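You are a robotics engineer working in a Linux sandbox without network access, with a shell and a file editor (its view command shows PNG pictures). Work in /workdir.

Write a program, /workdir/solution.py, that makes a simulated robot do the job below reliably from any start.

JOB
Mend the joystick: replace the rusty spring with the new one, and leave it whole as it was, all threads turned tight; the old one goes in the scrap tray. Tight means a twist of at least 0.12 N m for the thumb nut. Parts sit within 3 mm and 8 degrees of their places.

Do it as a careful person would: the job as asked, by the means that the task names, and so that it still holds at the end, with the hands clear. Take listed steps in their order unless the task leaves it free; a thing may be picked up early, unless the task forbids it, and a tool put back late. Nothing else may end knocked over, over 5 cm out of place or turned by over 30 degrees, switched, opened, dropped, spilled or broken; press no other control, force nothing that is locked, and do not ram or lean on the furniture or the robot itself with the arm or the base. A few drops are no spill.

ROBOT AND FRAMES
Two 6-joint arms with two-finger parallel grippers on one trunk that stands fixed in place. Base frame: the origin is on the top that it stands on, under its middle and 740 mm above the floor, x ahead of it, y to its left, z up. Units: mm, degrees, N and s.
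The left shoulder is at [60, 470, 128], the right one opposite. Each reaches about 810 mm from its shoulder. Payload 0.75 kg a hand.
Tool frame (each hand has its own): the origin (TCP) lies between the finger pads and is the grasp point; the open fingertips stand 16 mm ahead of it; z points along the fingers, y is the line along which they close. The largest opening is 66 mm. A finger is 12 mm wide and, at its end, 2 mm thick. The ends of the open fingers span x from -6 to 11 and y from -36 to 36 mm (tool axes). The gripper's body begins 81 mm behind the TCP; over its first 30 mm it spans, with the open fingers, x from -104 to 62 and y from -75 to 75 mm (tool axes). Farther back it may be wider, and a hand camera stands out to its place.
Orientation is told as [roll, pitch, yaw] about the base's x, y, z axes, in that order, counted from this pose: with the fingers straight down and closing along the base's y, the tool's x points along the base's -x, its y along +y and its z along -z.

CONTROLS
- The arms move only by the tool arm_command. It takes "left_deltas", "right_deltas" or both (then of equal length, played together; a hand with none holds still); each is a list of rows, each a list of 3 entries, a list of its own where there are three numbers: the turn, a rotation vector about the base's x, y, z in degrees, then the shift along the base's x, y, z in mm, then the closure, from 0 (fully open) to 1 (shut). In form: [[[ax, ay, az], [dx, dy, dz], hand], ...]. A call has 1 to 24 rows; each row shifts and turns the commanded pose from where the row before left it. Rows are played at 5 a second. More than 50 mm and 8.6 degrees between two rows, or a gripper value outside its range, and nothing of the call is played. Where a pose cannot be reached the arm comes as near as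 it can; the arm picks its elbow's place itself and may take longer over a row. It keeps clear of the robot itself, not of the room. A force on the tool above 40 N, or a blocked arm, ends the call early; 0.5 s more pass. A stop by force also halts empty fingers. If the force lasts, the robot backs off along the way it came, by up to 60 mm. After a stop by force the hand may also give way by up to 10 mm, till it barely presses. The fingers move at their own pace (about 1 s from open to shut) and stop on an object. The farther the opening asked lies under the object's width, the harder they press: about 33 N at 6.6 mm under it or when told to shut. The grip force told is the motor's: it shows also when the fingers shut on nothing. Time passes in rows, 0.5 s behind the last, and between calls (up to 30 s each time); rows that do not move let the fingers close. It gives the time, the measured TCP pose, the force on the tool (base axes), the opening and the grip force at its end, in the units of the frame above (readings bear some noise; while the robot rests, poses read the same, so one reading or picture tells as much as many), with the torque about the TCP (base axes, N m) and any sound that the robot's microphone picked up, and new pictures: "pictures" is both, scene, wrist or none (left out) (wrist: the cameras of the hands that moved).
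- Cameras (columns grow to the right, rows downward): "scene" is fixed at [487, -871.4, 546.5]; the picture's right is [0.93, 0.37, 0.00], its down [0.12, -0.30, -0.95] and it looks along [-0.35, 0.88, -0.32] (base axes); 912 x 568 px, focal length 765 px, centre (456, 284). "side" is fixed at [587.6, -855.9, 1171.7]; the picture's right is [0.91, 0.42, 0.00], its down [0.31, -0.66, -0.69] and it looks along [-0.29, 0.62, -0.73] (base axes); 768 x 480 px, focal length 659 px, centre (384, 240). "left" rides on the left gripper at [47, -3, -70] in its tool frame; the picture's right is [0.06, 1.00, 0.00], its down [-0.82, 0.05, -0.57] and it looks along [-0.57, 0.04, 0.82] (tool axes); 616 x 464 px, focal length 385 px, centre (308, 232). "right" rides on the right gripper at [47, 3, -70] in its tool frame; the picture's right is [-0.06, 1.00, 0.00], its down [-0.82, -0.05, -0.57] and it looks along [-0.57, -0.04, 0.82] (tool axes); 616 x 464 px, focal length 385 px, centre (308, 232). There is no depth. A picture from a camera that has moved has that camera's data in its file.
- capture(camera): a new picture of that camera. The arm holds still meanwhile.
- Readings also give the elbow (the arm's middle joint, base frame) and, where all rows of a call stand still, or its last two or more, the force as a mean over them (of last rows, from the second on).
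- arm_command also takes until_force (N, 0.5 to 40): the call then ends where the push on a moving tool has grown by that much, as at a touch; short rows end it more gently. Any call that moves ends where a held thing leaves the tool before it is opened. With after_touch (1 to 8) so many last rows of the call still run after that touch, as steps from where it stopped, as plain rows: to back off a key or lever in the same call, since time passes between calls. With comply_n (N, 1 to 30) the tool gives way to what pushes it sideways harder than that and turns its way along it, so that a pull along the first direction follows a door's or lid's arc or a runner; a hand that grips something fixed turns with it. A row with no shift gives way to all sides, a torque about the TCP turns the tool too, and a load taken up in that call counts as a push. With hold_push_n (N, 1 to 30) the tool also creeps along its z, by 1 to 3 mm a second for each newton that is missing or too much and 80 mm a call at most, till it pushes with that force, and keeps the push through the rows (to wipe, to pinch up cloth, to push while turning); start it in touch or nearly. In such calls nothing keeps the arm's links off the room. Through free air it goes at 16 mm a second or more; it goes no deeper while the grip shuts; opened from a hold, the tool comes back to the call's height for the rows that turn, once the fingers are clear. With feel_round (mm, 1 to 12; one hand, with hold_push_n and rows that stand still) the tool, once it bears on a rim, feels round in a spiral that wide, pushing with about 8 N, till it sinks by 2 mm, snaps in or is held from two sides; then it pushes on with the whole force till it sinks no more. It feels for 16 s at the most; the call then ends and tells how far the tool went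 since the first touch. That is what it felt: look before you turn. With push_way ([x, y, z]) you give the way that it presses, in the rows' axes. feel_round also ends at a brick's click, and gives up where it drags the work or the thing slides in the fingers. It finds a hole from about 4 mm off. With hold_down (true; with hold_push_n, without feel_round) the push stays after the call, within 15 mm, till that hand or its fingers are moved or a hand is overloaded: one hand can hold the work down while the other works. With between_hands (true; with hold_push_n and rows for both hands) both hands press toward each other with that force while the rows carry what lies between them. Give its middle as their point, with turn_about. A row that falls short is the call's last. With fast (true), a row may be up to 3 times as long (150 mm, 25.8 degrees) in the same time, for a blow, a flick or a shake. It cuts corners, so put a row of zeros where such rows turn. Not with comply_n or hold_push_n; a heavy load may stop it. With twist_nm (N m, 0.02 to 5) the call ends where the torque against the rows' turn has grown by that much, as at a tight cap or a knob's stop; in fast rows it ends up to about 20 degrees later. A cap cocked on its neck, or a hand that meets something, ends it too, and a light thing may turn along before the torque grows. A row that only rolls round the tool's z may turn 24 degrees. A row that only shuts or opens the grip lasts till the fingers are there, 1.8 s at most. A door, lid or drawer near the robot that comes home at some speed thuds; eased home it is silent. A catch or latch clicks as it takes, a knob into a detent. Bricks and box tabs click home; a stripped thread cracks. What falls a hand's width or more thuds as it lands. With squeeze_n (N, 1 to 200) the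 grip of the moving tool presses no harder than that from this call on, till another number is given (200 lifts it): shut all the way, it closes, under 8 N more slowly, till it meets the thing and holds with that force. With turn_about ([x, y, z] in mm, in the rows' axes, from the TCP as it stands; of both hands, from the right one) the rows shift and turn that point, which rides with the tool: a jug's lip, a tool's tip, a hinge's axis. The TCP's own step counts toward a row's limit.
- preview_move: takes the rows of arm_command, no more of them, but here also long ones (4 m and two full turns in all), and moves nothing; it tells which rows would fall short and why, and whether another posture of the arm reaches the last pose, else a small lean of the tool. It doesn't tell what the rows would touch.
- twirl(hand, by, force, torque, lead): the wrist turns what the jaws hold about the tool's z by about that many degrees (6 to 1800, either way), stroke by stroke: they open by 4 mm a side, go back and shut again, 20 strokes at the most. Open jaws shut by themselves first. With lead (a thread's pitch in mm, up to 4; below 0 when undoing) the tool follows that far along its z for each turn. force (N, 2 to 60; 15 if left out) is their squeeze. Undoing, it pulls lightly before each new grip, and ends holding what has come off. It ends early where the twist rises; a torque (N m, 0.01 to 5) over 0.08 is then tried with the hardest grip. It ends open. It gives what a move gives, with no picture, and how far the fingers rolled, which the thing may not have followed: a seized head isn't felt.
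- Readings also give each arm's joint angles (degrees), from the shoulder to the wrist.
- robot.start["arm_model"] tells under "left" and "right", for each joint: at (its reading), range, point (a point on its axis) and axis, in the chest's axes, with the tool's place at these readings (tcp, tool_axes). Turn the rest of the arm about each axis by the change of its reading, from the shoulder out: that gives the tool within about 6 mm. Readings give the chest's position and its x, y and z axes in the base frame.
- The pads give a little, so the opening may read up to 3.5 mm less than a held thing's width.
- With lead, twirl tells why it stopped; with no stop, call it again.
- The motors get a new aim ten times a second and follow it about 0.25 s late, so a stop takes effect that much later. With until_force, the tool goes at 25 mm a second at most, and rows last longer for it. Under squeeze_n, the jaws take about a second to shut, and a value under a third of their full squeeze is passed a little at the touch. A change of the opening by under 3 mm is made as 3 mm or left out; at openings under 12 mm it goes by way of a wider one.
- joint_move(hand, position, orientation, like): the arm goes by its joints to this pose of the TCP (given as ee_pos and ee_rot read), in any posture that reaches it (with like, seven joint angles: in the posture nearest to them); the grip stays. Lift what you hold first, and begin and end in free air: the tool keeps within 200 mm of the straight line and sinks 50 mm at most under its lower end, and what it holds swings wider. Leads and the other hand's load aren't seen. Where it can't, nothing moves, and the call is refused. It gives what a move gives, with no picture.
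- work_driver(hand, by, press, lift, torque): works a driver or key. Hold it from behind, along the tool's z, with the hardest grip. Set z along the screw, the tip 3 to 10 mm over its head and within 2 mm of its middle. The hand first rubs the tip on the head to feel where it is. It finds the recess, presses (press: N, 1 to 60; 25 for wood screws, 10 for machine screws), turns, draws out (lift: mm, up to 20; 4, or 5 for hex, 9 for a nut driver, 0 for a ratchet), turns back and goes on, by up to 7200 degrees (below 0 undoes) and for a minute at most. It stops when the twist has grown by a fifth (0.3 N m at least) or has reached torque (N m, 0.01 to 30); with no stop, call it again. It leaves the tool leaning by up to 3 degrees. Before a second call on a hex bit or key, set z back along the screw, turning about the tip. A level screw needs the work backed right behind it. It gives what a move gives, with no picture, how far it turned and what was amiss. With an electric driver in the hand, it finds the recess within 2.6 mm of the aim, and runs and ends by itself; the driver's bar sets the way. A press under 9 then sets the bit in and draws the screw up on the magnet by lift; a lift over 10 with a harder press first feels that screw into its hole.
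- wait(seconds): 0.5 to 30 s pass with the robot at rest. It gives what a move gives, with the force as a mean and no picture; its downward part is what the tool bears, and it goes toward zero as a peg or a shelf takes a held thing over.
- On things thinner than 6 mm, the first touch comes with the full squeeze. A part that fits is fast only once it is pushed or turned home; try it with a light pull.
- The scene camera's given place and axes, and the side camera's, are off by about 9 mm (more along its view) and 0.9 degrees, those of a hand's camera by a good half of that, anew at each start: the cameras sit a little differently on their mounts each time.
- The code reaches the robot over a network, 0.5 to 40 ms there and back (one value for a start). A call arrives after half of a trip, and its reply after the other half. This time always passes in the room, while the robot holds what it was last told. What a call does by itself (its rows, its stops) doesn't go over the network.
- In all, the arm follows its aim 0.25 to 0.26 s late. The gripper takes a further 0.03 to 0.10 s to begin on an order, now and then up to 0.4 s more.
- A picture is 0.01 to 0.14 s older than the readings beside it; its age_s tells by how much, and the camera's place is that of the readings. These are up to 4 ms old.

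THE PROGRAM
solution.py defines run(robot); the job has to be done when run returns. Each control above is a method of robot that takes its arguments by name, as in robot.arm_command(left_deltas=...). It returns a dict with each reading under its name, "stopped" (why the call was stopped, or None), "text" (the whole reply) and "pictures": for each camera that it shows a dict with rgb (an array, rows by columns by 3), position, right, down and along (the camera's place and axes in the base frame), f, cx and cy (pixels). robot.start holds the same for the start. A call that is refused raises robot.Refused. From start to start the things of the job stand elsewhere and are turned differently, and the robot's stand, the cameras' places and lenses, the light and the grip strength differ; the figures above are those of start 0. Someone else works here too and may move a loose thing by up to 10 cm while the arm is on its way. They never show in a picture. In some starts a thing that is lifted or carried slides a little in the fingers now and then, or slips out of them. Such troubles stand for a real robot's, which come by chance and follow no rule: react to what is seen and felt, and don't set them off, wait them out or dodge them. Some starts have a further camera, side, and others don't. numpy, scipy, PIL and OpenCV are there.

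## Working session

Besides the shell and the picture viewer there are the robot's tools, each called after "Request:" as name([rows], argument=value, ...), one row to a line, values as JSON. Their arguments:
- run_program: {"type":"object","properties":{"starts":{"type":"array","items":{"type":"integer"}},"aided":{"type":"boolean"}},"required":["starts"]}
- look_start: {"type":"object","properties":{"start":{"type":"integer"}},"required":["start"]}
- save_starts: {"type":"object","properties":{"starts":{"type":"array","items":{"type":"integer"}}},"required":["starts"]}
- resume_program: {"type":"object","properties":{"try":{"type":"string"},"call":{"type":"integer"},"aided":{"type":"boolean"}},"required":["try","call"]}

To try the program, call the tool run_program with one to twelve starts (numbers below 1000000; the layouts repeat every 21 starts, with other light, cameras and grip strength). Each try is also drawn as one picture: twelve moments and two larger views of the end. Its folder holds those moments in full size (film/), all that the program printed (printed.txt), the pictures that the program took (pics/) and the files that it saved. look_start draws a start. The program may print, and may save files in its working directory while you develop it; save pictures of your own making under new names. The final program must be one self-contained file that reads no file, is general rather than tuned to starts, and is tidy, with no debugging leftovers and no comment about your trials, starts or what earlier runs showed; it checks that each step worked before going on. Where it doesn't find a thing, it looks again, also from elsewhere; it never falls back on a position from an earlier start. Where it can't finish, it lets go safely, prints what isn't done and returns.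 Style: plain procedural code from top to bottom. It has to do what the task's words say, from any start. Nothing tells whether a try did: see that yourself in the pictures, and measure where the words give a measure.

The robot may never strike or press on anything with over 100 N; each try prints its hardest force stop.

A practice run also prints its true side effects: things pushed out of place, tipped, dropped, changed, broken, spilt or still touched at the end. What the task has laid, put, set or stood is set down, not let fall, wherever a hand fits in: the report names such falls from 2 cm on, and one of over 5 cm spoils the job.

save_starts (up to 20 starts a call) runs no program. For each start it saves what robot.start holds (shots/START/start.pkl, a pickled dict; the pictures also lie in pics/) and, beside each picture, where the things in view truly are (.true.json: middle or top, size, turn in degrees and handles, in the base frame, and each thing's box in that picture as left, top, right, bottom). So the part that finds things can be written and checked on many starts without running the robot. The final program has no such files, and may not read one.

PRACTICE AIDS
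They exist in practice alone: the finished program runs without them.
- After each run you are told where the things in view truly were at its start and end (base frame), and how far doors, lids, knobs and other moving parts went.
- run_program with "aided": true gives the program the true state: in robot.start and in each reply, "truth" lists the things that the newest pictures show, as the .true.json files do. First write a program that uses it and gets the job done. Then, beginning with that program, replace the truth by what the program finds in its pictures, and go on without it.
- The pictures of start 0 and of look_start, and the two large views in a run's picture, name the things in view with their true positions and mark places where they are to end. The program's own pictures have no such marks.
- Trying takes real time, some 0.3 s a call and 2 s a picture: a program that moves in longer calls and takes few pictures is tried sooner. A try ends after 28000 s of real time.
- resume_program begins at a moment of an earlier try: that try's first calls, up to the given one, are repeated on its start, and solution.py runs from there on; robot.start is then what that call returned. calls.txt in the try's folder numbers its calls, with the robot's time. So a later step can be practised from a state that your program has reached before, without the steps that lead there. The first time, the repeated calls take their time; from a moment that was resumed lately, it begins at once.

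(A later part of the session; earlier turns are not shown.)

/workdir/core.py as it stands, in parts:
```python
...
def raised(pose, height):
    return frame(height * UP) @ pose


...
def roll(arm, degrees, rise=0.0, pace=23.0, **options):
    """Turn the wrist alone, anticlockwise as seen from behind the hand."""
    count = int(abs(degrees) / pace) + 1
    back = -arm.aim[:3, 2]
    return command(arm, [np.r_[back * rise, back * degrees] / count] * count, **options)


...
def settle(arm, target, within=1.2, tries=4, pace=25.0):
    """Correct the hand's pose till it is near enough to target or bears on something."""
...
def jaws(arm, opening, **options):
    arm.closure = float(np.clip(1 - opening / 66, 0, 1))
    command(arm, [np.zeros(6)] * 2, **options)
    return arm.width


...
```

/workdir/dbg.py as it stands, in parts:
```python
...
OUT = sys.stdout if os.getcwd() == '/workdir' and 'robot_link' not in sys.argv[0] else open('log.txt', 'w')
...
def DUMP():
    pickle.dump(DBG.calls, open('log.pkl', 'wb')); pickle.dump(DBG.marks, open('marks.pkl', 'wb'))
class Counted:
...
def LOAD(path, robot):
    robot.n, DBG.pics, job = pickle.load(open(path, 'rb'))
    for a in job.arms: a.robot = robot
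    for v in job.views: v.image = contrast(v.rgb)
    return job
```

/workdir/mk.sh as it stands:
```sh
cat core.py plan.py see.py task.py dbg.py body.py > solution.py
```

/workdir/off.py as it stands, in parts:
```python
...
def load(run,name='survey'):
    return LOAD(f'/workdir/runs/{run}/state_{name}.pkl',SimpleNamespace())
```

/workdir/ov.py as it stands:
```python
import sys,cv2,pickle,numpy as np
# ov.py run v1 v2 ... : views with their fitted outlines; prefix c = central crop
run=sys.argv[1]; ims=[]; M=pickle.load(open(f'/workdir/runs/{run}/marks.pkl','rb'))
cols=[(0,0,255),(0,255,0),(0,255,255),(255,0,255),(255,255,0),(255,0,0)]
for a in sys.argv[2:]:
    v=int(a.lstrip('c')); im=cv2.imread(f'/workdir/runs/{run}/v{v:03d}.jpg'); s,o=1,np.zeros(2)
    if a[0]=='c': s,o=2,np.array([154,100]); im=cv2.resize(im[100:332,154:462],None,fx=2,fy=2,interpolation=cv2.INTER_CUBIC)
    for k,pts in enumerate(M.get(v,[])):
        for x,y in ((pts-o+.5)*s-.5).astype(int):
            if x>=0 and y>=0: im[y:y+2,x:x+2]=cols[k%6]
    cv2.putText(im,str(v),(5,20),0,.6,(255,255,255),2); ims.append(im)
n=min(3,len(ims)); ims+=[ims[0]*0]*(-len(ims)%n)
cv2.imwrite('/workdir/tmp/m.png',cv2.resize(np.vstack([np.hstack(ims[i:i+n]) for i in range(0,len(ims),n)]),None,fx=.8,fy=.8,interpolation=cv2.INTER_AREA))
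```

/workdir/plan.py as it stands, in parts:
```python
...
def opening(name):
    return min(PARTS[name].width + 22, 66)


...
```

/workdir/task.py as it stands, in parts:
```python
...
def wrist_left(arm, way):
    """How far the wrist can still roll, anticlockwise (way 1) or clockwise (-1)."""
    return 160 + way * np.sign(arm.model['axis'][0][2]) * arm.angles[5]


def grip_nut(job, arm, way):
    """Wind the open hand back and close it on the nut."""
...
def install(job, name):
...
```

```bash
cd /workdir && python3 - <<'E'
import pickle, numpy as np
for s in (101,106,102):
    L=pickle.load(open(f'runs/045_start{s}/log.pkl','rb'))
    idx=[i for i,c in enumerate(L) if c.get('stopped') and 'torque' in c['stopped']]
    print('=====',s,idx)
    print(L[idx[0]]['text'])
    for i in range(idx[0]-3, idx[-1]+3):
        c=L[i]
        print(i, round(c['time_s'],1), 'j6',c['left_joint angles'][6], 'w',c['left_gripper_width'],'gf',c['left_grip_force'],'T',c['left_ft_torque'],'F',c['left_ft_force'], c['left_ee_pos'], (c['stopped'] or '')[:30])
E
grep -n "CHECKPOINT install_nut\|CHECKPOINT install_cap" runs/045_start10[126]/log.txt; sed -n '/install nut/,/install cap/p' runs/045_start101/log.txt | sed 's/  */ /g' | cut -c1-150 | head -70
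```

```text
===== 101 [819, 828]
time_s: 1361.5
left_ee_pos: [139.9, 108.4, 247.2]
left_ee_rot: [1.5, -6.7, -174.4]
left_ft_force: [1.6, -1.9, 1.8]
left_ft_torque: [0.13, -0.07, -0.29]
left_gripper_width: 19.5
left_grip_force: 32.8
left_joint angles: [73.9, 1.8, 0.0, 84.4, 6.8, 93.4, -100.0]
left_elbow: [78.9, 404.1, 426.1]
right_ee_pos: [297.1, -428.4, 361.3]
right_ee_rot: [0.4, 31.0, -115.8]
right_ft_force: [-0.5, -0.3, -0.1]
right_ft_torque: [0.04, -0.1, 0.0]
right_gripper_width: 52.2
right_grip_force: 0.1
right_joint angles: [-14.8, -26.7, 0.0, 95.2, 31.1, 102.5, 110.4]
right_elbow: [-18.9, -449.1, 423.1]
left joints allow a turn about the tool's z of: [70.0, -270.0]
chest position: [0.2, 0.1, 128.0]
chest axes: [[1.0, 0.0, 0.0], [0.0, 1.0, 0.0], [0.0, 0.0, 1.0]]
stopped in row 20 (left hand): the torque grew by the amount asked; the commanded pose is now the measured one
816 1353.2 j6 159.3 w 42.9 gf 0.1 T [-0.14, -0.05, -0.08] F [-1.6, 5.9, -4.6] [139.5, 110.7, 248.2] 
817 1354.1 j6 159.2 w 42.9 gf 0.1 T [-0.11, -0.05, -0.07] F [-2.6, 7.4, -3.6] [139.7, 109.2, 248.1] 
818 1355.5 j6 159.2 w 19.8 gf 32.6 T [-0.17, -0.17, -0.07] F [-2.3, 8.0, 0.3] [140.1, 109.4, 247.7] 
819 1361.5 j6 -100.0 w 19.5 gf 32.8 T [0.13, -0.07, -0.29] F [1.6, -1.9, 1.8] [139.9, 108.4, 247.2] stopped in row 20 (left hand):
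820 1362.9 j6 -99.9 w 42.2 gf 0.0 T [0.0, -0.04, -0.16] F [0.7, -1.5, 1.3] [139.9, 108.4, 247.2] 
821 1365.8 j6 159.2 w 42.2 gf 0.0 T [0.07, -0.03, -0.13] F [1.6, -6.5, 3.4] [138.4, 106.5, 246.9] 
822 1366.6 j6 159.5 w 42.2 gf 0.0 T [0.1, -0.06, -0.12] F [2.1, -7.8, 4.0] [138.5, 106.6, 246.6] 
823 1367.8 j6 160.5 w 42.2 gf 0.1 T [0.06, 0.09, -0.14] F [4.0, -7.9, 4.0] [139.8, 112.6, 244.9] 
824 1368.8 j6 160.0 w 42.2 gf 0.1 T [-0.08, -0.1, 0.13] F [-1.8, 7.2, -4.3] [138.9, 111.7, 246.2] 
825 1369.7 j6 159.4 w 42.2 gf 0.1 T [-0.11, 0.01, 0.12] F [-1.7, 7.8, -5.4] [139.3, 109.7, 248.0] 
826 1370.7 j6 159.5 w 42.2 gf 0.0 T [0.02, 0.07, -0.15] F [1.6, -1.6, 4.4] [140.7, 109.3, 246.3] 
827 1372.0 j6 159.8 w 19.8 gf 32.8 T [-0.05, 0.15, -0.09] F [0.1, 0.9, 2.9] [139.9, 109.1, 246.4] 
828 1374.7 j6 141.3 w 19.2 gf 32.8 T [0.06, -0.05, -0.28] F [-0.1, -1.0, 1.5] [139.6, 108.0, 246.3] stopped in row 7 (left hand): 
829 1376.0 j6 141.9 w 42.2 gf 0.0 T [0.12, -0.04, -0.09] F [0.9, -2.3, 1.2] [139.6, 108.0, 246.3] 
830 1377.0 j6 141.9 w 42.2 gf 0.0 T [0.06, -0.02, -0.12] F [0.9, -2.0, 0.6] [139.6, 108.0, 246.3] 
===== 106 [739, 747]
time_s: 1237.6
left_ee_pos: [145.3, 113.2, 240.6]
left_ee_rot: [1.1, 0.7, -179.2]
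left_ft_force: [0.5, -0.6, -0.5]
left_ft_torque: [0.0, 0.1, -0.24]
left_gripper_width: 19.7
left_grip_force: 32.6
left_joint angles: [76.8, 0.7, 0.0, 86.8, -0.5, 91.3, -102.5]
left_elbow: [74.1, 408.9, 427.2]
right_ee_pos: [306.5, -422.4, 375.2]
right_ee_rot: [-4.2, 39.3, -125.0]
right_ft_force: [1.0, 0.4, -0.3]
right_ft_torque: [-0.02, -0.09, -0.03]
right_gripper_width: 51.8
right_grip_force: 0.0
right_joint angles: [-19.0, -27.1, 0.0, 96.2, 39.6, 100.3, 115.6]
right_elbow: [-18.9, -442.9, 422.1]
left joints allow a turn about the tool's z of: [70.0, -270.0]
chest position: [-0.1, 0.2, 128.0]
chest axes: [[1.0, 0.0, 0.0], [0.0, 1.0, 0.0], [0.0, 0.0, 1.0]]
stopped in row 20 (left hand): the torque grew by the amount asked; the commanded pose is now the measured one
736 1229.8 j6 159.3 w 42.9 gf 0.0 T [0.06, 0.03, 0.05] F [1.1, -1.6, -3.6] [148.7, 113.5, 239.9] 
737 1230.7 j6 159.3 w 42.9 gf 0.0 T [0.15, -0.07, -0.06] F [1.2, -2.5, -2.7] [148.4, 113.4, 241.1] 
738 1232.1 j6 159.3 w 19.4 gf 32.8 T [0.04, -0.08, -0.03] F [-0.2, 0.7, 0.2] [148.1, 113.4, 241.1] 
739 1237.6 j6 -102.5 w 19.7 gf 32.6 T [0.0, 0.1, -0.24] F [0.5, -0.6, -0.5] [145.3, 113.2, 240.6] stopped in row 20 (left hand):
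740 1238.9 j6 -102.2 w 42.4 gf 0.1 T [-0.1, 0.05, -0.09] F [0.0, 1.9, -1.1] [145.4, 113.3, 240.6] 
741 1241.8 j6 158.9 w 42.4 gf 0.0 T [0.1, -0.05, -0.08] F [1.7, -3.2, 2.6] [144.3, 112.1, 240.1] 
742 1242.6 j6 159.2 w 42.4 gf 0.1 T [0.09, -0.02, -0.1] F [0.8, -4.1, 0.9] [144.4, 112.0, 240.1] 
743 1244.1 j6 158.6 w 42.4 gf 0.0 T [0.07, 0.07, 0.06] F [1.9, -9.7, 4.2] [152.4, 114.4, 235.9] 
744 1245.2 j6 158.5 w 42.4 gf 0.2 T [-0.06, -0.09, 0.07] F [1.5, -1.5, -3.1] [149.8, 117.4, 240.4] 
745 1246.2 j6 158.5 w 42.4 gf 0.0 T [0.08, 0.09, -0.09] F [-0.8, 5.4, -3.0] [148.0, 114.6, 240.4] 
746 1247.5 j6 158.8 w 19.7 gf 32.6 T [-0.11, -0.07, -0.09] F [-0.7, 6.9, -0.8] [148.3, 114.3, 241.2] 
747 1248.6 j6 155.7 w 19.7 gf 32.9 T [-0.06, -0.01, -0.35] F [0.8, 1.4, 0.0] [148.5, 114.9, 241.2] stopped in row 3 (left hand): 
748 1249.9 j6 156.3 w 42.9 gf 0.1 T [0.08, -0.02, -0.1] F [0.5, -0.3, 0.0] [148.0, 114.4, 241.2] 
749 1250.8 j6 156.3 w 42.9 gf 0.1 T [0.09, -0.04, -0.11] F [0.3, 0.2, 1.1] [148.0, 114.4, 241.2] 
===== 102 [787, 796]
time_s: 1307.1
left_ee_pos: [141.4, 109.7, 247.2]
left_ee_rot: [1.2, 2.2, 80.5]
left_ft_force: [-1.0, 7.0, -0.6]
left_ft_torque: [-0.18, -0.08, -0.22]
left_gripper_width: 19.8
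left_grip_force: 32.5
left_joint angles: [76.2, 1.0, 0.0, 85.3, 2.0, 92.2, 156.8]
left_elbow: [74.9, 406.9, 427.1]
right_ee_pos: [307.9, -420.2, 379.5]
right_ee_rot: [-0.5, 38.8, -119.8]
right_ft_force: [1.0, 1.6, -0.1]
right_ft_torque: [-0.01, -0.1, -0.07]
right_gripper_width: 52.4
right_grip_force: 0.0
right_joint angles: [-17.7, -26.7, 0.0, 94.6, 38.7, 100.3, 113.1]
right_elbow: [-18.0, -445.1, 423.1]
left joints allow a turn about the tool's z of: [330.0, -10.0]
chest position: [0.0, -0.1, 127.8]
chest axes: [[1.0, 0.0, 0.0], [0.0, 1.0, 0.0], [0.0, 0.0, 1.0]]
stopped in row 2 (left hand): the torque grew by the amount asked; the commanded pose is now the measured one
784 1304.0 j6 160.5 w 42.5 gf 0.0 T [0.09, 0.1, -0.14] F [3.2, -8.1, 4.2] [141.6, 107.5, 247.6] 
785 1304.9 j6 160.3 w 42.5 gf 0.1 T [0.11, 0.11, 0.09] F [2.8, -10.0, 4.4] [140.4, 108.4, 246.8] 
786 1306.2 j6 160.3 w 19.4 gf 33.3 T [0.11, -0.04, 0.01] F [2.8, -9.3, 4.0] [141.2, 108.2, 247.0] 
787 1307.1 j6 156.8 w 19.8 gf 32.5 T [-0.18, -0.08, -0.22] F [-1.0, 7.0, -0.6] [141.4, 109.7, 247.2] stopped in row 2 (left hand): 
788 1308.4 j6 157.3 w 42.8 gf 0.0 T [0.11, -0.05, -0.08] F [-1.1, -0.5, 0.2] [141.2, 109.2, 247.2] 
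789 1309.2 j6 159.7 w 42.8 gf 0.1 T [-0.1, -0.04, -0.11] F [-2.4, 8.1, -3.9] [141.1, 110.1, 247.1] 
790 1309.9 j6 159.8 w 42.8 gf 0.1 T [-0.12, -0.04, -0.09] F [-1.5, 7.5, -4.7] [141.1, 110.1, 247.1] 
791 1311.1 j6 160.0 w 42.8 gf 0.1 T [0.11, -0.04, -0.11] F [-1.3, 7.9, -4.1] [141.8, 105.4, 245.7] 
792 1312.1 j6 160.1 w 42.8 gf 0.0 T [-0.09, -0.1, 0.09] F [2.2, -8.4, 3.3] [140.1, 106.1, 243.3] 
793 1313.2 j6 160.1 w 42.8 gf 0.1 T [0.09, 0.01, 0.12] F [-0.9, -2.9, -1.6] [140.5, 109.0, 247.8] 
794 1314.1 j6 159.6 w 42.8 gf 0.0 T [0.11, -0.05, 0.07] F [-1.4, 0.3, -0.5] [140.1, 107.5, 247.8] 
795 1315.4 j6 159.5 w 19.8 gf 33.2 T [0.01, -0.09, 0.08] F [0.2, -3.2, 1.6] [141.0, 106.8, 248.0] 
796 1319.5 j6 128.3 w 19.4 gf 32.5 T [-0.14, 0.01, -0.23] F [0.7, -1.4, 0.9] [142.5, 108.7, 248.0] stopped in row 10 (left hand):
797 1320.8 j6 128.5 w 42.5 gf 0.0 T [0.01, 0.03, -0.08] F [0.5, -1.4, 0.5] [142.8, 108.8, 248.0] 
798 1321.7 j6 128.5 w 42.5 gf 0.0 T [-0.04, 0.08, -0.18] F [1.3, -1.4, 0.2] [142.8, 108.8, 248.0] 
runs/045_start101/log.txt:383:CHECKPOINT install_nut call 904
runs/045_start101/log.txt:430:CHECKPOINT install_cap call 1021
runs/045_start102/log.txt:354:CHECKPOINT install_nut call 866
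runs/045_start102/log.txt:408:CHECKPOINT install_cap call 996
runs/045_start106/log.txt:354:CHECKPOINT install_nut call 822
runs/045_start106/log.txt:401:CHECKPOINT install_cap call 934
[l c904 v115 t1207] ===== install nut
CHECKPOINT install_nut call 904
[l c911 v116 t1217] spot nut [0.94, 0.94] [0.2 0.4 1.2 0.1 0. 0. ]
[l c915 v116 t1223] closed on nut width 19.8 miss [-0.6 0.3 0.4 0. 0.2 0.1] F [ 0.6 -0.8 2.5]
[l c917 v117 t1225] hold nut [0.87, 0.92] [-0.3 0.2 -0.1 0. -0. -0. ]
[l c922 v118 t1231] hold nut [0.97, 0.98] [ 0. -0.4 0.6 0. 0. 0. ]
[l c922 v118 t1231] stick 235 [0.94, 0.95] [-0.1 -1.1 -0.9 0. -0.1 0.3]
[l c925 v119 t1234] hold nut [0.95, 0.95] [ 0. -0.1 0.1 -0.1 0. 0. ]
[l c925 v119 t1234] stick 254 [0.91, 0.91] [-0.5 -0.2 -1.1 0. -0.1 0.1]
[l c926 v119 t1236] down 250.0 [-0.1 0.7 0.3 -0. -0.1 0.1] F [ 1.5 -1.9 2. ]
[l c927 v119 t1237] down 242.5 [ 0.1 0.3 -0. 0.2 -0. -0. ] F [ 2.4 -5.1 4.2]
[l c928 v119 t1239] down 228.5 [-0.2 -0.3 -0.3 0. 0.2 0.1] F [ 3.3 -8.7 4.7]
[l c929 v119 t1240] down 226.0 [-0.2 -0.1 0.7 -0. 0.1 0. ] F [ 2.5 -9.9 5.1]
[l c936 v120 t1247] stick 277 [0.8, 0.79] [-0.4 2. -1.2 -0.1 -0. -0.1]
[l c936 v120 t1247] inspect nut q 0.93 [ 1.7 0. 7.9 -0.1 0.1 0.1]
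[l c945 v120 t1257] nut grip miss [-0.6 1.1 -0.5 0.3 0.1 0.2] width 19.8 z 244.0
[l c946 v120 t1263] stroke 0 turned -318 width 19.8 T [-0.18, 0.05, 0.15] F [-1.6 4.5 0. ]
[l c950 v121 t1268] stick 286 [0.82, 0.81] [-0.3 -0.3 -1.2 -0.1 -0. -0.2]
[l c950 v121 t1268] inspect nut q 0.90 [ 1.7 0. 7.1 -0.1 0.1 0.2]
[l c957 v121 t1275] nut grip miss [ 0.2 -0. 0.6 -0. -0.2 0.5] width 19.5 z 243.9
[l c958 v121 t1280] stroke 1 turned -318 width 19.5 T [-0.05, -0.15, 0.16] F [-0.6 -1.3 2.6]
[l c962 v122 t1286] stick 279 [0.81, 0.81] [ 0. 0.1 -1.4 -0.1 -0. 0.1]
[l c962 v122 t1286] inspect nut q 0.90 [ 1.7 -0. 6.1 -0.1 0.1 -0.1]
[l c970 v122 t1294] nut grip miss [ 0.4 -0.2 1. -0.2 -0.2 -0. ] width 19.8 z 243.5
[l c971 v122 t1299] stroke 2 turned -319 width 19.8 T [-0.22, 0.16, 0.18] F [ 0.4 0.6 -2.8]
[l c975 v123 t1305] stick 289 [0.83, 0.82] [-0. -0. -1.5 -0.2 -0. -0.1]
[l c975 v123 t1305] inspect nut q 0.91 [ 1.7 0. 5.1 -0. 0.2 0.1]
[l c979 v123 t1310] nut grip miss [-0.3 0.1 -0.4 0.1 -0.1 -0.4] width 19.8 z 244.4
[l c980 v123 t1315] stroke 3 turned -318 width 19.8 T [-0.15, 0.27, 0.13] F [ 0.4 3.5 -2. ]
[l c984 v124 t1321] stick 290 [0.83, 0.84] [-0.1 -0.1 -1.2 -0.2 -0. 0.1]
[l c984 v124 t1321] inspect nut q 0.92 [ 1.7 0. 4.4 -0.1 0.2 -0.1]
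[l c988 v124 t1325] nut grip miss [ 0.3 0. -1.1 -0.1 0.2 -0.1] width 19.5 z 244.8
[l c989 v124 t1330] stroke 4 turned -319 width 19.5 T [-0.2, 0.07, 0.18] F [ 1. -0.4 -2.5]
[l c993 v125 t1336] stick 296 [0.84, 0.83] [ 0. 0.9 -1.4 -0.2 0. 0.2]
[l c993 v125 t1336] inspect nut q 0.94 [ 1.7 0. 3.8 -0. 0.2 -0.2]
[l c996 v125 t1340] nut grip miss [ 0.2 -0.7 0.4 -0. 0. -0.1] width 19.8 z 243.0
[l c997 v125 t1346] stroke 5 turned -318 width 19.8 T [-0.1, -0.11, 0.17] F [-0.9 0.3 4.1]
[l c1001 v126 t1351] stick 292 [0.81, 0.82] [ 0.3 -0.4 -1.2 -0.2 -0. 0. ]
[l c1001 v126 t1351] inspect nut q 0.88 [ 1.8 0. 2.7 -0.1 0.2 -0. ]
[l c1005 v126 t1356] nut grip miss [ 0.2 0.6 -0.5 0.4 -0.1 -0.1] width 19.8 z 242.7
[l c1006 v126 t1362] !! stopped in row 20 (left hand): the torque grew by the amount asked; the commanded pose is now the me [] [150.9 106.3 242.3] [ 
[l c1006 v126 t1362] stroke 6 turned -259 width 19.5 T [0.13, -0.07, -0.29] F [ 1.6 -1.9 1.8]
[l c1010 v127 t1367] stick 308 [0.81, 0.81] [ 0.2 -0.3 -0.6 0. -0. -0.1]
[l c1010 v127 t1367] inspect nut q 0.92 [ 1.1 -0.2 0.9 -0.1 0. 0.1]
[l c1015 v127 t1372] nut grip miss [-0.6 0.3 0. 0.1 0.2 0.2] width 19.8 z 241.5
[l c1016 v127 t1375] !! stopped in row 7 (left hand): the torque grew by the amount asked; the commanded pose is now the mea [] [150.6 105.9 241.3] [-
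[l c1016 v127 t1375] stroke 7 turned -18 width 19.2 T [0.06, -0.05, -0.28] F [-0.1 -1. 1.5]
[l c1021 v127 t1380] ===== install cap
```

```bash
cd /workdir && python3 - <<'E'
import json,glob
f=sorted(glob.glob('shots/1/**/*.true.json',recursive=True))
print(f[:2]); print(open(f[0]).read()[:700])
E
cat > tmp/body_twist.py <<'E'
import traceback
def TRUE(arm, label):
    t = arm.robot.capture(camera=arm.hand)['truth']
    things = t if isinstance(t, list) else [x for v in t.values() for x in (v if isinstance(v, list) else [v])]
    got = {x['name']: x for x in things if isinstance(x, dict) and 'name' in x}
    pick_ = lambda n: {k: v for k, v in got.get(n, {}).items() if 'turn' in k or k == 'middle'}
    print(label, 'j6 %.1f w %.1f Tz %.2f' % (arm.angles[5], arm.width, arm.reply[arm.hand + '_ft_torque'][2]), list(pick_('thumb nut').values()), list(pick_('stick head').values())[1:], list(pick_('joystick base').values())[1:], file=OUT, flush=True)
    if not got: print(str(t)[:600], file=OUT)
def tighten(job, arm):
    settle(arm, raised(arm.pose, -24), pace=8)
    stops = 0
    TRUE(arm, '## set on')
    for stroke in range(16):
        grip_nut(job, arm, -1)
        TRUE(arm, '## gripped')
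        reply = roll(arm, -(40 if stops else wrist_left(arm, -1)), -0.9 * (not stops), 4 if stops else 14, twist_nm=0.16)
        stops = stops + 1 if 'torque' in (reply['stopped'] or '') else 0
        TRUE(arm, '## rolled stops=%d' % stops)
        if stops >= 2:
            break
        jaws(arm, opening('nut'))
    for i in range(7):
        roll(arm, -2); TRUE(arm, '## on')
    jaws(arm, opening('nut')); TRUE(arm, '## opened')
    roll(arm, -80); jaws(arm, 0); TRUE(arm, '## gripped')
    for i in range(14):
        roll(arm, 3); TRUE(arm, '## back')
    for i in range(18):
        roll(arm, -3); TRUE(arm, '## on')
    jaws(arm, opening('nut')); TRUE(arm, '## opened')
def run(robot):
    robot = Counted(robot)
    job = LOAD('/workdir/runs/045_start101/state_install_nut.pkl', robot)
    try:
        install(job, 'nut')
    except Exception as e:
        traceback.print_exc()
    DUMP(); OUT.flush()
E
cp tmp/body_twist.py body.py; sh mk.sh; python3 lint.py
```

```text
['shots/1/pics/000_left.true.json', 'shots/1/pics/000_right.true.json']
{"time_s": 0.0, "things": [{"name": "new spring", "centre": [22.0, 248.0, 15.0], "size": [30.0, 30.0, 30.0], "yaw": -38.0, "tilt": 0, "foot_top_z": [0.0, 30.0]}, {"name": "spring cup", "centre": [150.0, 100.0, 88.0], "size": [38.0, 38.0, 16.0], "yaw": -90.0, "tilt": 0, "foot_top_z": [80.0, 96.0]}, {"name": "spacer collar", "centre": [150.0, 100.0, 104.0], "size": [28.0, 28.0, 16.0], "yaw": -90.0, "tilt": 0, "foot_top_z": [96.0, 112.0]}, {"name": "hand rest", "centre": [150.0, 100.0, 120.0], "size": [56.0, 68.0, 16.0], "yaw": -90.0, "tilt": 0, "foot_top_z": [112.0, 128.0]}, {"name": "rubber grip", "centre": [150.0, 100.0, 158.0], "size": [32.0, 40.0, 60.0], "yaw": -90.0, "tilt": 0, "foot_top_
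unused local in PIC {'arm'}
unused local in tighten {'stroke', 'i'}
unused top ['make_arm', 'survey', 'make_room', 'remove', 'persist', 'let_go', 'seen_whole', 'SAVE'] dup {'tighten'}
```

```bash
cd /workdir && grep -n "truth" tmp/body_drop.py | head -5; sed -i "s/if 'turn' in k or k == 'middle'/if k in ('centre', 'yaw')/" tmp/body_twist.py; cp tmp/body_twist.py body.py; sh mk.sh
```

```text
5:def truth_of(robot, name):
7:        for t in robot.capture(camera=cam).get('truth', []):
17:        print('->', truth_of(arm.robot, name), end=' ')
33:            print('ok', truth_of(robot, name), round(bearing_of(job.places[name])), robot.n - n)
```

Request:
resume_program(try="045_start101", call=904, aided=true)

```text
start 101: the program ran to its end; ended at 1417 s after 218 calls; force stops 0; side effects: none; picture: runs/046_start101/film.png
truly, at the start (base frame, mm): new spring middle [126.0, 249.0, 15.0], turned -22.0 degrees; spring cup middle [150.0, 100.0, 88.0], turned -90.0 degrees; spacer collar middle [150.0, 100.0, 104.0], turned -90.0 degrees; hand rest middle [150.0, 100.0, 120.0], turned -90.0 degrees; rubber grip middle [150.0, 100.0, 158.0], turned -90.0 degrees; stick head middle [148.0, 100.0, 204.0], turned -90.0 degrees; thumb nut middle [150.0, 100.0, 229.0], turned -90.0 degrees; end cap middle [150.0, 100.0, 246.0], turned -90.0 degrees; rusty spring middle [150.0, 100.0, 65.0], turned -90.0 degrees; scrap top [80.0, -200.0, 4.0], turned -90.0 degrees; joystick leaflet middle [398.0, 259.0, 133.0], turned -99.0 degrees; pliers middle [453.0, -443.0, 8.0], turned -75.0 degrees; joystick base middle [150.0, 100.0, 123.0], turned -90.0 degrees; torch middle [600.0, -400.0, 22.0], turned -100.0 degrees
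truly, at the end (base frame, mm): new spring middle [143.0, 109.0, 65.0], turned 125.0 degrees; spring cup middle [145.0, 110.0, 88.0], turned -104.0 degrees; spacer collar middle [144.0, 110.0, 104.0], turned -105.0 degrees; hand rest middle [145.0, 110.0, 120.0], turned -95.0 degrees; rubber grip middle [144.0, 110.0, 158.0], turned -95.0 degrees; stick head middle [143.0, 110.0, 204.0], turned -95.0 degrees; thumb nut middle [144.0, 110.0, 229.0], turned 107.0 degrees; end cap middle [3.0, 215.0, 8.0], turned -82.0 degrees; rusty spring middle [80.0, -200.0, 19.0], turned -41.0 degrees; scrap top [80.0, -200.0, 4.0], turned -90.0 degrees; joystick base middle [144.0, 110.0, 123.0], turned -95.0 degrees; joystick leaflet middle [398.0, 259.0, 133.0], turned -99.0 degrees; pliers middle [453.0, -443.0, 8.0], turned -75.0 degrees; scrap tray middle [80.0, -200.0, 13.0], turned -90.0 degrees
```

```bash
cd /workdir && grep "##" runs/046_start101/log.txt | cut -c1-120
```

```text
## set on j6 4.4 w 42.9 Tz 0.10 [[150.0, 101.0, 235.0], 114.0] [-90.0] [-90.0]
## gripped j6 159.8 w 19.8 Tz 0.08 [[150.0, 101.0, 235.0], 114.0] [-90.0] [-90.0]
## rolled stops=0 j6 -159.8 w 19.8 Tz 0.17 [[150.0, 101.0, 234.0], 154.0] [-90.0] [-90.0]
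## gripped j6 159.3 w 19.5 Tz 0.03 [[150.0, 101.0, 234.0], 154.0] [-90.0] [-90.0]
## rolled stops=0 j6 -159.7 w 19.5 Tz 0.15 [[150.0, 101.0, 233.0], -163.0] [-90.0] [-90.0]
## gripped j6 158.8 w 19.8 Tz 0.03 [[150.0, 101.0, 233.0], -163.0] [-90.0] [-90.0]
## rolled stops=0 j6 -159.4 w 19.5 Tz 0.13 [[150.0, 102.0, 232.0], -122.0] [-90.0] [-90.0]
## gripped j6 159.6 w 19.8 Tz -0.11 [[150.0, 102.0, 232.0], -123.0] [-90.0] [-90.0]
## rolled stops=0 j6 -159.2 w 19.8 Tz 0.12 [[150.0, 102.0, 231.0], -81.0] [-90.0] [-90.0]
## gripped j6 159.3 w 19.5 Tz 0.02 [[150.0, 102.0, 231.0], -81.0] [-90.0] [-90.0]
## rolled stops=0 j6 -159.4 w 19.5 Tz 0.14 [[150.0, 102.0, 230.0], -40.0] [-90.0] [-90.0]
## gripped j6 159.3 w 19.8 Tz -0.04 [[150.0, 102.0, 230.0], -40.0] [-90.0] [-90.0]
## rolled stops=0 j6 -159.1 w 19.8 Tz 0.16 [[148.0, 104.0, 229.0], 1.0] [-91.0] [-91.0]
## gripped j6 159.4 w 19.8 Tz 0.14 [[148.0, 104.0, 229.0], 1.0] [-91.0] [-91.0]
## rolled stops=0 j6 -159.7 w 13.8 Tz 0.22 [[144.0, 110.0, 229.0], 108.0] [-94.0] [-94.0]
## gripped j6 159.5 w 19.8 Tz 0.02 [[144.0, 110.0, 229.0], 108.0] [-94.0] [-94.0]
## rolled stops=1 j6 132.4 w 19.5 Tz -0.22 [[144.0, 110.0, 229.0], 108.0] [-94.0] [-94.0]
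## gripped j6 160.6 w 19.5 Tz 0.00 [[144.0, 110.0, 229.0], 108.0] [-94.0] [-94.0]
## rolled stops=2 j6 158.4 w 19.8 Tz -0.29 [[144.0, 110.0, 229.0], 108.0] [-94.0] [-94.0]
## on j6 158.2 w 19.8 Tz 0.45 [[144.0, 110.0, 229.0], 108.0] [-94.0] [-94.0]
## on j6 156.1 w 19.8 Tz 0.37 [[144.0, 110.0, 229.0], 108.0] [-94.0] [-94.0]
## on j6 154.2 w 19.8 Tz 0.35 [[144.0, 110.0, 229.0], 108.0] [-94.0] [-94.0]
## on j6 151.7 w 19.8 Tz 0.33 [[144.0, 110.0, 229.0], 108.0] [-94.0] [-94.0]
## on j6 149.9 w 19.8 Tz 0.31 [[144.0, 110.0, 229.0], 108.0] [-94.0] [-94.0]
## on j6 148.1 w 19.8 Tz 0.29 [[144.0, 110.0, 229.0], 108.0] [-94.0] [-94.0]
## on j6 145.9 w 19.8 Tz 0.27 [[144.0, 110.0, 229.0], 108.0] [-94.0] [-94.0]
## opened j6 145.3 w 42.6 Tz 0.12 [[144.0, 110.0, 229.0], 108.0] [-94.0] [-94.0]
## gripped j6 64.6 w 19.5 Tz 0.06 [[144.0, 110.0, 229.0], 108.0] [-94.0] [-94.0]
## back j6 66.7 w 19.2 Tz -0.23 [[144.0, 110.0, 229.0], 108.0] [-94.0] [-94.0]
## back j6 69.7 w 19.2 Tz -0.27 [[144.0, 110.0, 229.0], 108.0] [-94.0] [-94.0]
## back j6 72.3 w 18.9 Tz -0.34 [[144.0, 110.0, 229.0], 108.0] [-94.0] [-94.0]
## back j6 75.6 w 19.2 Tz -0.31 [[144.0, 110.0, 229.0], 108.0] [-94.0] [-94.0]
## back j6 78.7 w 18.9 Tz -0.31 [[144.0, 110.0, 229.0], 111.0] [-94.0] [-94.0]
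## back j6 81.6 w 18.9 Tz -0.35 [[144.0, 110.0, 229.0], 113.0] [-94.0] [-94.0]
## back j6 84.8 w 18.9 Tz -0.24 [[144.0, 110.0, 229.0], 116.0] [-94.0] [-94.0]
## back j6 87.7 w 18.9 Tz -0.33 [[144.0, 110.0, 229.0], 119.0] [-94.0] [-94.0]
## back j6 90.8 w 18.9 Tz -0.27 [[144.0, 110.0, 229.0], 122.0] [-94.0] [-94.0]
## back j6 93.9 w 18.9 Tz -0.23 [[144.0, 110.0, 229.0], 125.0] [-94.0] [-94.0]
## back j6 97.0 w 18.9 Tz -0.20 [[144.0, 110.0, 229.0], 128.0] [-94.0] [-94.0]
## back j6 100.0 w 18.9 Tz -0.18 [[144.0, 110.0, 229.0], 131.0] [-94.0] [-94.0]
## back j6 103.1 w 18.9 Tz -0.18 [[144.0, 110.0, 229.0], 134.0] [-94.0] [-94.0]
## back j6 106.0 w 18.9 Tz -0.13 [[144.0, 110.0, 229.0], 137.0] [-94.0] [-94.0]
## on j6 104.1 w 18.9 Tz 0.20 [[144.0, 110.0, 229.0], 135.0] [-94.0] [-94.0]
## on j6 101.5 w 18.9 Tz 0.14 [[144.0, 110.0, 229.0], 132.0] [-94.0] [-94.0]
## on j6 98.2 w 19.2 Tz 0.22 [[144.0, 110.0, 229.0], 129.0] [-94.0] [-94.0]
## on j6 95.4 w 18.9 Tz 0.24 [[144.0, 110.0, 229.0], 126.0] [-94.0] [-94.0]
## on j6 92.4 w 18.9 Tz 0.27 [[144.0, 110.0, 229.0], 124.0] [-94.0] [-94.0]
## on j6 89.3 w 18.9 Tz 0.27 [[144.0, 110.0, 229.0], 121.0] [-94.0] [-94.0]
## on j6 85.9 w 18.9 Tz 0.33 [[144.0, 110.0, 229.0], 118.0] [-94.0] [-94.0]
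## on j6 83.1 w 18.9 Tz 0.24 [[144.0, 110.0, 229.0], 118.0] [-94.0] [-94.0]
## on j6 80.0 w 18.2 Tz 0.13 [[144.0, 110.0, 229.0], 118.0] [-94.0] [-94.0]
## on j6 77.1 w 18.2 Tz 0.29 [[144.0, 110.0, 229.0], 118.0] [-94.0] [-94.0]
## on j6 74.0 w 17.9 Tz 0.26 [[144.0, 110.0, 229.0], 118.0] [-94.0] [-94.0]
## on j6 71.3 w 17.6 Tz 0.35 [[144.0, 110.0, 229.0], 117.0] [-94.0] [-94.0]
## on j6 68.0 w 17.3 Tz 0.15 [[144.0, 110.0, 229.0], 116.0] [-95.0] [-94.0]
## on j6 65.3 w 17.3 Tz 0.35 [[144.0, 110.0, 229.0], 115.0] [-95.0] [-94.0]
## on j6 62.4 w 17.3 Tz 0.34 [[144.0, 110.0, 229.0], 113.0] [-95.0] [-94.0]
## on j6 59.4 w 17.3 Tz 0.38 [[144.0, 110.0, 229.0], 110.0] [-95.0] [-95.0]
## on j6 56.6 w 17.3 Tz 0.35 [[144.0, 110.0, 229.0], 108.0] [-95.0] [-95.0]
## on j6 53.0 w 17.0 Tz 0.31 [[144.0, 110.0, 229.0], 107.0] [-95.0] [-95.0]
## opened j6 52.8 w 42.9 Tz 0.09 [[144.0, 110.0, 229.0], 107.0] [-95.0] [-95.0]
```

```bash
cd /workdir && python3 - <<'E'
import glob,re
for f in sorted(glob.glob('runs/0[34]*/log.txt')):
    t=open(f).read()
    seq=[];stop=False
    for l in t.split('\n'):
        if 'torque grew' in l: stop=True
        m=re.search(r'stroke (\d+) turned (-?\d+) width ([\d.]+)',l)
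        if m:
            seq.append(('%s%s'%(m.group(2)[1:], '*' if stop else ''))+('(w%s)'%m.group(3) if float(m.group(3))<18.8 else '')); stop=False
    if seq: print(f.split('/')[1], len(seq), ' '.join(s for s in seq if not re.fullmatch(r'3[12]\d',s)))
E
```

```text
031_start0 8 243* 4*
031_start1 9 259* 15* 17*
031_start3 8 272* 2*
032_start10 10 267* 39 5* 20*
032_start4 9 258* 13* 12*
032_start5 9 318(w16.8) 14* 12*
032_start7 12 252* 4* 6* 5* 5* 8*
032_start8 16 280* 6* 8* 8* 9* 7* 7* 5* 6* 9*
034_start11 8 257* 11*
034_start12 9 5* 7*
034_start13 9 23* 3*
034_start14 8 282*(w18.7) 7*
034_start15 8 258* 8*
034_start16 8 282* 13*
034_start17 9 320(w11.3) 19* 15*
034_start18 8 257* 18*
034_start2 8 262* 3*
034_start6 8 256* 14*
034_start8 8 268* 2*
038_start19 17 320(w0.0) 266* 39(w17.2) 6* 12*
038_start20 9 11* 9*
038_start21 9 319(w16.3) 7* 38*
038_start22 8 255* 20*
038_start24 8 254* 12*
038_start25 8 249* 4*
038_start26 8 270* 2*
038_start27 8 257* 19*
038_start30 8 255* 18*
038_start31 8 268* 2*
038_start38 9 318(w17.1) 16* 8*
041_start25 8 281* 8*
041_start42 8 252* 6*
041_start44 8 250* 6*
041_start45 8 252* 10*
041_start48 8 257* 17*
041_start51 8 291* 20*
041_start53 8 265* 28*
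041_start54 8 255* 16*
041_start55 8 249* 7*
041_start56 8 278* 5*
042_start48 8 289* 16*
042_start51 8 256* 17*
042_start53 8 260* 3*
043_start50 8 261* 17*
043_start55 8 266* 23*
043_start57 8 256* 16*
043_start59 8 293* 19*
043_start63 8 252* 10*
045_start100 8 271* 2*
045_start101 8 259* 18*
045_start102 9 319(w15.5) 4* 31*
045_start103 8 254* 16*
045_start104 8 254* 9*
045_start105 8 258* 17*
045_start106 8 262* 3*
045_start107 8 280* 7*
045_start108 8 258* 20*
045_start109 8 277* 4*
045_start110 9 319(w17.6) 21* 18*
045_start111 8 257* 16*
```

```bash
cd /workdir; for s in 102 103 108; do grep -B3 -A6 "FAILED closing" runs/045_start$s/log.txt | grep -v CHECKP | sed 's/  */ /g' | cut -c1-150; echo; done; python3 - <<'E'
import pickle, numpy as np,re
np.set_printoptions(precision=1,suppress=True,linewidth=200)
for s in (102,103,108):
    L=pickle.load(open(f'runs/045_start{s}/log.pkl','rb'))
    t=[float(re.search(r' t(\d+)\]',l).group(1)) for l in open(f'runs/045_start{s}/log.txt') if 'FAILED closing' in l][0]
    print('==',s)
    for c in L:
        if t-14<c['time_s']<t+1:
            print(round(c['time_s'],1), c['pose'][:3,3], 'aim',c['aim'][:3,3], np.array(c['left_joint angles'])[[0,1,3,4,5,6]], 'F',c['left_ft_force'])
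E
```

```text
[l c768 v100 t1014] ===== install grip
[l c774 v101 t1021] spot grip [0.91, 0.91] [-0.1 0.1 -1.2 0.4 -0.4 -0.1]
[l c780 v101 t1027] FAILED closing on grip width 53.8 miss [ 0.1 -1.3 3.8 -0.4 -0.2 -0. ] F [ 1.1 -10.6 -0.8]
[l c792 v102 t1044] spot grip [0.87, 0.87] [-2.1 1.1 -1. 0.3 -0.4 0.3]
[l c798 v102 t1051] closed on grip width 28.6 miss [-0.5 0.2 1.1 0. 0.2 -0.2] F [ 0.4 -5.1 0.8]
[l c800 v103 t1053] hold grip [0.79, 0.84] [-0.1 0.4 -1.1 0.1 -0.1 -0.1]
[l c807 v105 t1061] hold grip [0.85, 0.86] [-0. 0. 0. 0.1 0.1 -0. ]
[l c807 v105 t1061] stick 179 [0.91, 0.91] [-1.2 -0.4 -0.9 -0. -0. 0.2]
[l c810 v106 t1064] hold grip [0.85, 0.86] [-0. 0. -0. 0. 0. -0.1]

[l c849 v107 t1138] ===== install head
[l c855 v108 t1145] spot head [0.89, 0.88] [-0. 0.2 -0.2 -0.1 -0. -0. ]
[l c860 v108 t1151] FAILED closing on head width 66.0 miss [ 0.2 -1.1 4.6 -0.3 0. -0.1] F [ 0.6 -11.9 -0.7]
[l c872 v109 t1167] spot head [0.98, 0.98] [-0.2 1.5 -0. -0.1 0. 0. ]
[l c884 v109 t1180] closed on head width 42.9 miss [ 0.6 0.4 0.5 -0. -0.1 0.3] F [ 0.9 -5.4 0.3]
[l c886 v110 t1182] hold head [0.8, 0.8] [-0.3 0.5 0.2 -0.5 -0. 0. ]
[l c893 v112 t1191] hold head [0.85, 0.85] [-0. -0. -0. -0.1 0. 0.1]
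[l c893 v112 t1191] stick 195 [0.8, 0.81] [-2.2 0.4 -1.1 0. 0.1 0.2]
[l c896 v113 t1195] hold head [0.82, 0.81] [ 0. -0.3 -0.3 -0.2 -0. 0. ]

[l c729 v97 t976] ===== install grip
[l c735 v98 t983] spot grip [0.86, 0.86] [-0. -0. -1.1 0.3 -0.5 -0.1]
[l c740 v98 t988] FAILED closing on grip width 53.6 miss [ 0.1 -2.4 4. -0.6 -0.1 -0.1] F [ 0.5 -1.4 -4.8]
[l c750 v99 t997] spot grip [0.9, 0.9] [-0. 0.1 -1.1 0.4 -0.4 -0. ]
[l c758 v99 t1006] closed on grip width 28.4 miss [-0.2 -0.1 0. 0.1 0.2 0.1] F [ 1.5 -11.3 -0.1]
[l c760 v100 t1008] hold grip [0.81, 0.85] [-0.3 0.1 -0.6 -0.1 0.2 0. ]
[l c764 v101 t1013] hold grip [0.79, 0.79] [-0.1 -0. 0. -0. 0.1 0. ]
[l c767 v101 t1018] set down grip [-0.5 0.1 -0.6 -0. -0.1 -0.1] F [ 0.3 -3. 7.4]
[l c773 v102 t1024] spot grip [0.89, 0.89] [-0.1 0.3 -0.8 0.5 -0.3 -0.1]

== 102
1013.9 [153.3 102.2 295.2] aim [159.5 101.3 166.2] [ 56.2  14.7  67.7  43.4 117.2  68.1] F [-5.1, 7.3, -4.9]
1015.1 [153.5 102.6 297.1] aim [160.  104.8 307.7] [ 56.2  14.8  67.1  43.4 117.6  68.2] F [-6.0, 8.0, -5.2]
1017.7 [ 72.   33.8 295.7] aim [160.  104.8 307.7] [ 76.6  17.2  55.6  26.5 107.6  51. ] F [-2.3, 10.7, -5.3]
1020.0 [119.9 -37.8 101.3] aim [ 76.9  35.3 308.7] [82.2 32.1 66.   2.2 80.6 30.7] F [0.2, -0.2, 2.8]
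1021.1 [116.4 -38.4 101.4] aim [118.7 -38.9 111.3] [82.6 32.1 66.   2.2 80.6 30.7] F [1.6, -5.8, -0.8]
1022.6 [113.8 -37.4  79. ] aim [114.6 -42.  122.9] [82.8 32.5 69.6  2.5 76.2 31.2] F [1.2, 0.1, 3.3]
1023.5 [114.  -36.6  76.4] aim [113.6 -39.8  87.8] [82.8 33.  69.2  2.5 76.9 31.2] F [-2.5, 11.2, -1.2]
1024.7 [113.8 -38.2  62. ] aim [118.6 -42.4  89.2] [82.9 33.6 70.9  2.5 73.9 31.1] F [0.3, -0.9, 3.1]
1025.6 [116.  -37.3  59.7] aim [120.1 -41.   69.3] [82.6 34.  70.7  2.5 74.2 30.8] F [-2.1, 7.2, -0.5]
1026.5 [117.  -38.1  59.4] aim [122.5 -43.7  72.1] [82.6 34.  70.7  2.3 73.9 31. ] F [1.2, -8.8, 0.4]
1027.4 [115.7 -36.9  57.2] aim [119.5 -42.   75. ] [82.6 34.  71.1  2.6 73.7 30.9] F [1.1, -10.6, -0.8]
== 103
1138.0 [150.2 102.5 295.6] aim [151.2  85.9 213.4] [78.2  4.7 71.5 -2.7 99.5 78.4] F [-1.4, 8.3, -5.5]
1139.1 [150.3 102.1 295.6] aim [150.9  87.  299.7] [78.2  4.8 71.3 -2.7 99.7 78.4] F [-1.7, 7.5, -6.7]
1141.8 [138.3   4.5 254.5] aim [150.9  87.  299.7] [ 82.5  25.1  49.9  -2.9 101.4  52.1] F [-0.9, 0.8, 1.5]
1144.1 [ 97.2 -74.8  72.7] aim [131.4 -10.8 254.4] [88.3 44.  52.2 -3.3 81.8 16.1] F [0.0, -1.1, 3.3]
1145.3 [ 95.9 -74.5  75.8] aim [ 86.5 -88.8  75. ] [88.3 44.  51.6 -3.  82.6 16.3] F [0.3, 8.2, -2.8]
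1146.8 [ 96.9 -74.6  51. ] aim [ 90.5 -91.3  88.5] [88.2 44.4 55.5 -2.9 77.6 16.3] F [0.0, -0.8, 3.6]
1148.2 [ 98.1 -73.4  34.9] aim [ 91.7 -89.   53.4] [88.  45.  57.6 -2.8 75.1 16.3] F [-0.6, -2.2, 3.3]
1149.1 [ 98.4 -73.4  33.3] aim [ 92.4 -88.7  36.3] [88.  45.7 56.6 -2.9 76.1 16.2] F [-0.3, 13.8, 0.2]
1150.1 [ 97.2 -74.8  32.9] aim [ 87.9 -91.5  38.6] [88.2 45.7 56.7 -2.9 75.5 16.4] F [1.4, -8.1, 1.0]
1151.0 [ 97.1 -73.5  30.4] aim [ 86.5 -91.   41.9] [88.2 45.7 57.3 -2.9 75.1 16.4] F [0.6, -11.9, -0.7]
1151.9 [ 97.1 -73.6  30.4] aim [ 86.7 -90.8  44. ] [88.2 45.7 57.2 -2.9 75.1 16.4] F [0.3, -8.4, -1.5]
== 108
975.5 [109.6 150.2 293.3] aim [106.  145.3 156.8] [ 59.5   2.1  86.2  42.2 111.6  66.2] F [-1.7, 2.2, -5.0]
976.6 [109.6 150.2 294. ] aim [102.5 147.3 299.7] [ 59.5   2.1  86.1  42.2 111.7  66.2] F [-0.7, 1.1, -4.1]
979.3 [150.2  46.8 212.7] aim [102.5 147.3 299.7] [70.1 19.1 69.6 19.3 98.6 32.6] F [-4.3, 10.7, -2.8]
981.7 [169.4 -21.2 103.8] aim [144.   42.  214.5] [77.4 30.7 69.8  1.3 78.5  5.6] F [0.2, -0.8, 2.9]
982.8 [168.6 -20.  100.6] aim [164.4 -22.1 100.9] [77.4 31.  69.8  1.5 78.9  5.5] F [-3.1, 11.3, -1.0]
984.3 [170.7 -20.6  77.1] aim [166.7 -23.4 103.1] [77.1 32.2 72.3  1.7 75.   5.7] F [-0.3, -1.2, 3.9]
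985.6 [170.4 -19.9  61.3] aim [166.9 -21.3  74.8] [77.1 32.7 74.7  1.7 71.7  5.8] F [1.1, -0.6, 3.2]
986.6 [167.3 -20.9  58.9] aim [162.6 -21.9  58.2] [77.5 33.4 73.9  1.6 72.6  5.8] F [-2.0, 11.1, 0.0]
987.5 [169.  -19.1  54. ] aim [161.7 -25.   60.5] [77.3 33.4 74.9  1.6 71.5  5.5] F [2.8, -11.9, -0.9]
988.4 [169.1 -18.6  57. ] aim [166.3 -22.3  63.5] [77.3 33.2 74.6  1.6 72.2  5.8] F [0.5, -1.4, -4.8]
```

```bash
cd /workdir && grep -h "inspect new spring" runs/04[1-5]*/log.txt | sed 's/  */ /g' | awk '{print $8,$9,$10,$11,$12,$13}' | tr '\n' ';' | cut -c1-2500; echo; grep -B6 -A8 "inspect new spring FAILED" runs/045_start106/log.txt | sed 's/  */ /g' | cut -c1-140; grep -B3 -A5 "inspect rest FAILED" runs/045_start101/log.txt | sed 's/  */ /g' | cut -c1-140; python3 ov.py 045_start106 76 77 78
```

```text
q 0.36 [-0.1 -0.4 0.6 0.2;q 0.61 [ 1. -0.3 0.8;q 0.59 [ 1.9 -3.5 0.5;q 0.58 [-0.9 -0.1 1.1 -0.1;q 0.36 [-0.3 0.4 0.6 -0.1;q 0.41 [ 0.6 -0. 0.5;q 0.57 [ 0.2 0.1 -0.1;q 0.64 [ 0.5 0.1 -0.3;q 0.61 [ 1.1 -0.4 0.6;q 0.59 [ 0.1 -0.6 1.4;q 0.36 [ 0.5 0.5 2.3;q 0.47 [ 0.5 -0.1 -0.2;q 0.38 [ 0.1 -0. 0.5;q 0.47 [-0.1 -0.1 0.3 -0.3;q 0.44 [ 1.1 0.3 -0.1;q 0.47 [-1.1 0.3 0.2 -0.1;q 0.51 [-0.2 -0.2 0. -0.2;q 0.66 [-0.1 -0.8 -0.3 0.3;q 0.57 [ 1.3 -0.1 0.5;q 0.55 [ 1.5 -0.4 0.2;q 0.56 [-1.3 -0.5 0.4 -0.1;q 0.35 [-0.2 0.1 1.7 -0.1;q 0.61 [-0.4 -0.4 0.5 -0.1;q 0.62 [ 1.2 -0.8 -0.1;q 0.58 [ 1.2 0.2 -0.2;q 0.52 [ 1.4 0.8 -0.4;q 0.37 [ 0.1 0.4 0.2;q 0.46 [-0. 0.2 0.3 -0.1;q 0.63 [ 0.2 -1.1 0.4;q 0.56 [ 0.9 -0.7 0.3;q 0.59 [-1.1 1.4 0.3 -0.1;q 0.52 [-0.6 0.8 0.4 -0.1;q 0.41 [ 0.5 0.1 0.7;q 0.61 [ 0.8 -0.7 0.4;q 0.50 [-0.3 0.4 0.9 -0.2;q 0.50 [ 0.1 0.6 0.1;q 0.38 [-0.1 -0. 0.9 -0.1;q 0.49 [ 1. 0.1 2.2;FAILED q 0.35   ;q 0.43 [-0.8 0.4 1.7 -0.;q 0.44 [-0.2 -0. 0.3 -0.1;q 0.38 [ 0.2 -0.4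 2.5;q 0.62 [ 1.1 0.3 0.3;q 0.60 [-0.2 -0.5 0.2 -0.1;q 0.48 [ 0.5 0.9 0.9;

[l c589 v75 t792] down 63.2 [-0.8 1.1 0.4 -0.1 0.1 0.1] F [ 1. -0.6 2.7]
[l c590 v75 t793] down 56 [-0.8 1.5 -1.3 -0.1 0.1 0.1] F [ 1.4 -1.3 2.6]
[l c592 v76 t794] hold new spring [0.52, 0.56] [-0.1 0.1 -0.4 -0.3 0. 0. ]
[l c592 v76 t794] stick 373 [0.73, 0.73] [ 0.6 0.2 -1.5 0. -0. -0. ]
[l c595 v76 t798] down 49 [ 0.8 -0.9 1. -0.3 -0.1 0.2] F [ 1. -1.6 6.3]
[l c600 v77 t803] stick 470 [0.84, 0.84] [-0.2 0. -1.3 0. 0. 0.1]
[l c600 v77 t803] inspect new spring FAILED q 0.35
[l c605 v78 t810] stick 296 [0.83, 0.83] [ 0.1 -0.2 -0.8 0. 0. 0.1]
[l c605 v78 t810] on stick? new spring 50 [0.57, 0.4] [ 0.4 -1.1 0.2 0. -0. 0. ]
[l c606 v78 t810] ===== install cup
CHECKPOINT install_cup call 606
[l c612 v79 t818] spot cup [0.84, 0.84] [ 0. 0.2 -0.7 -0.3 0. 0. ]
[l c617 v79 t824] closed on cup width 36.7 miss [-0.3 -0.8 -0.2 -0.2 0.2 0.3] F [-2.7 5.1 2.6]
[l c619 v80 t826] hold cup [0.91, 0.91] [-0. 0.1 -0.8 -0.4 0. 0. ]
[l c626 v82 t835] hold cup [0.86, 0.86] [ 0. -0.1 -0.1 -0.2 0. -0. ]
[l c760 v96 t1032] down 123.4 [-0.5 -0. -0.5 -0.3 0.1 -0.2] F [-4.2 -0.3 4.4]
[l c761 v96 t1033] down 111 [-0.6 0.7 -0.1 0.1 0.2 -0.1] F [-5.5 -1.3 4.2]
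[l c765 v97 t1036] stick 401 [0.48, 0.46] [-0.2 -0.2 -0.3 0. 0.1 -0. ]
[l c765 v97 t1036] inspect rest FAILED q 0.85
[l c773 v98 t1052] stick 330 [0.77, 0.76] [-2.4 0.1 -1.5 -0. 0.1 0.2]
[l c773 v98 t1052] on stick? rest 112 [0.9, 0.9] [ 0.6 0.8 -0.5 -0. -0. -0.1]
[l c774 v98 t1053] ===== install grip
CHECKPOINT install_grip call 774
[l c783 v99 t1069] spot grip [0.95, 0.94] [ 0. 0.3 -1.6 0.5 -0.1 -0.2]
```

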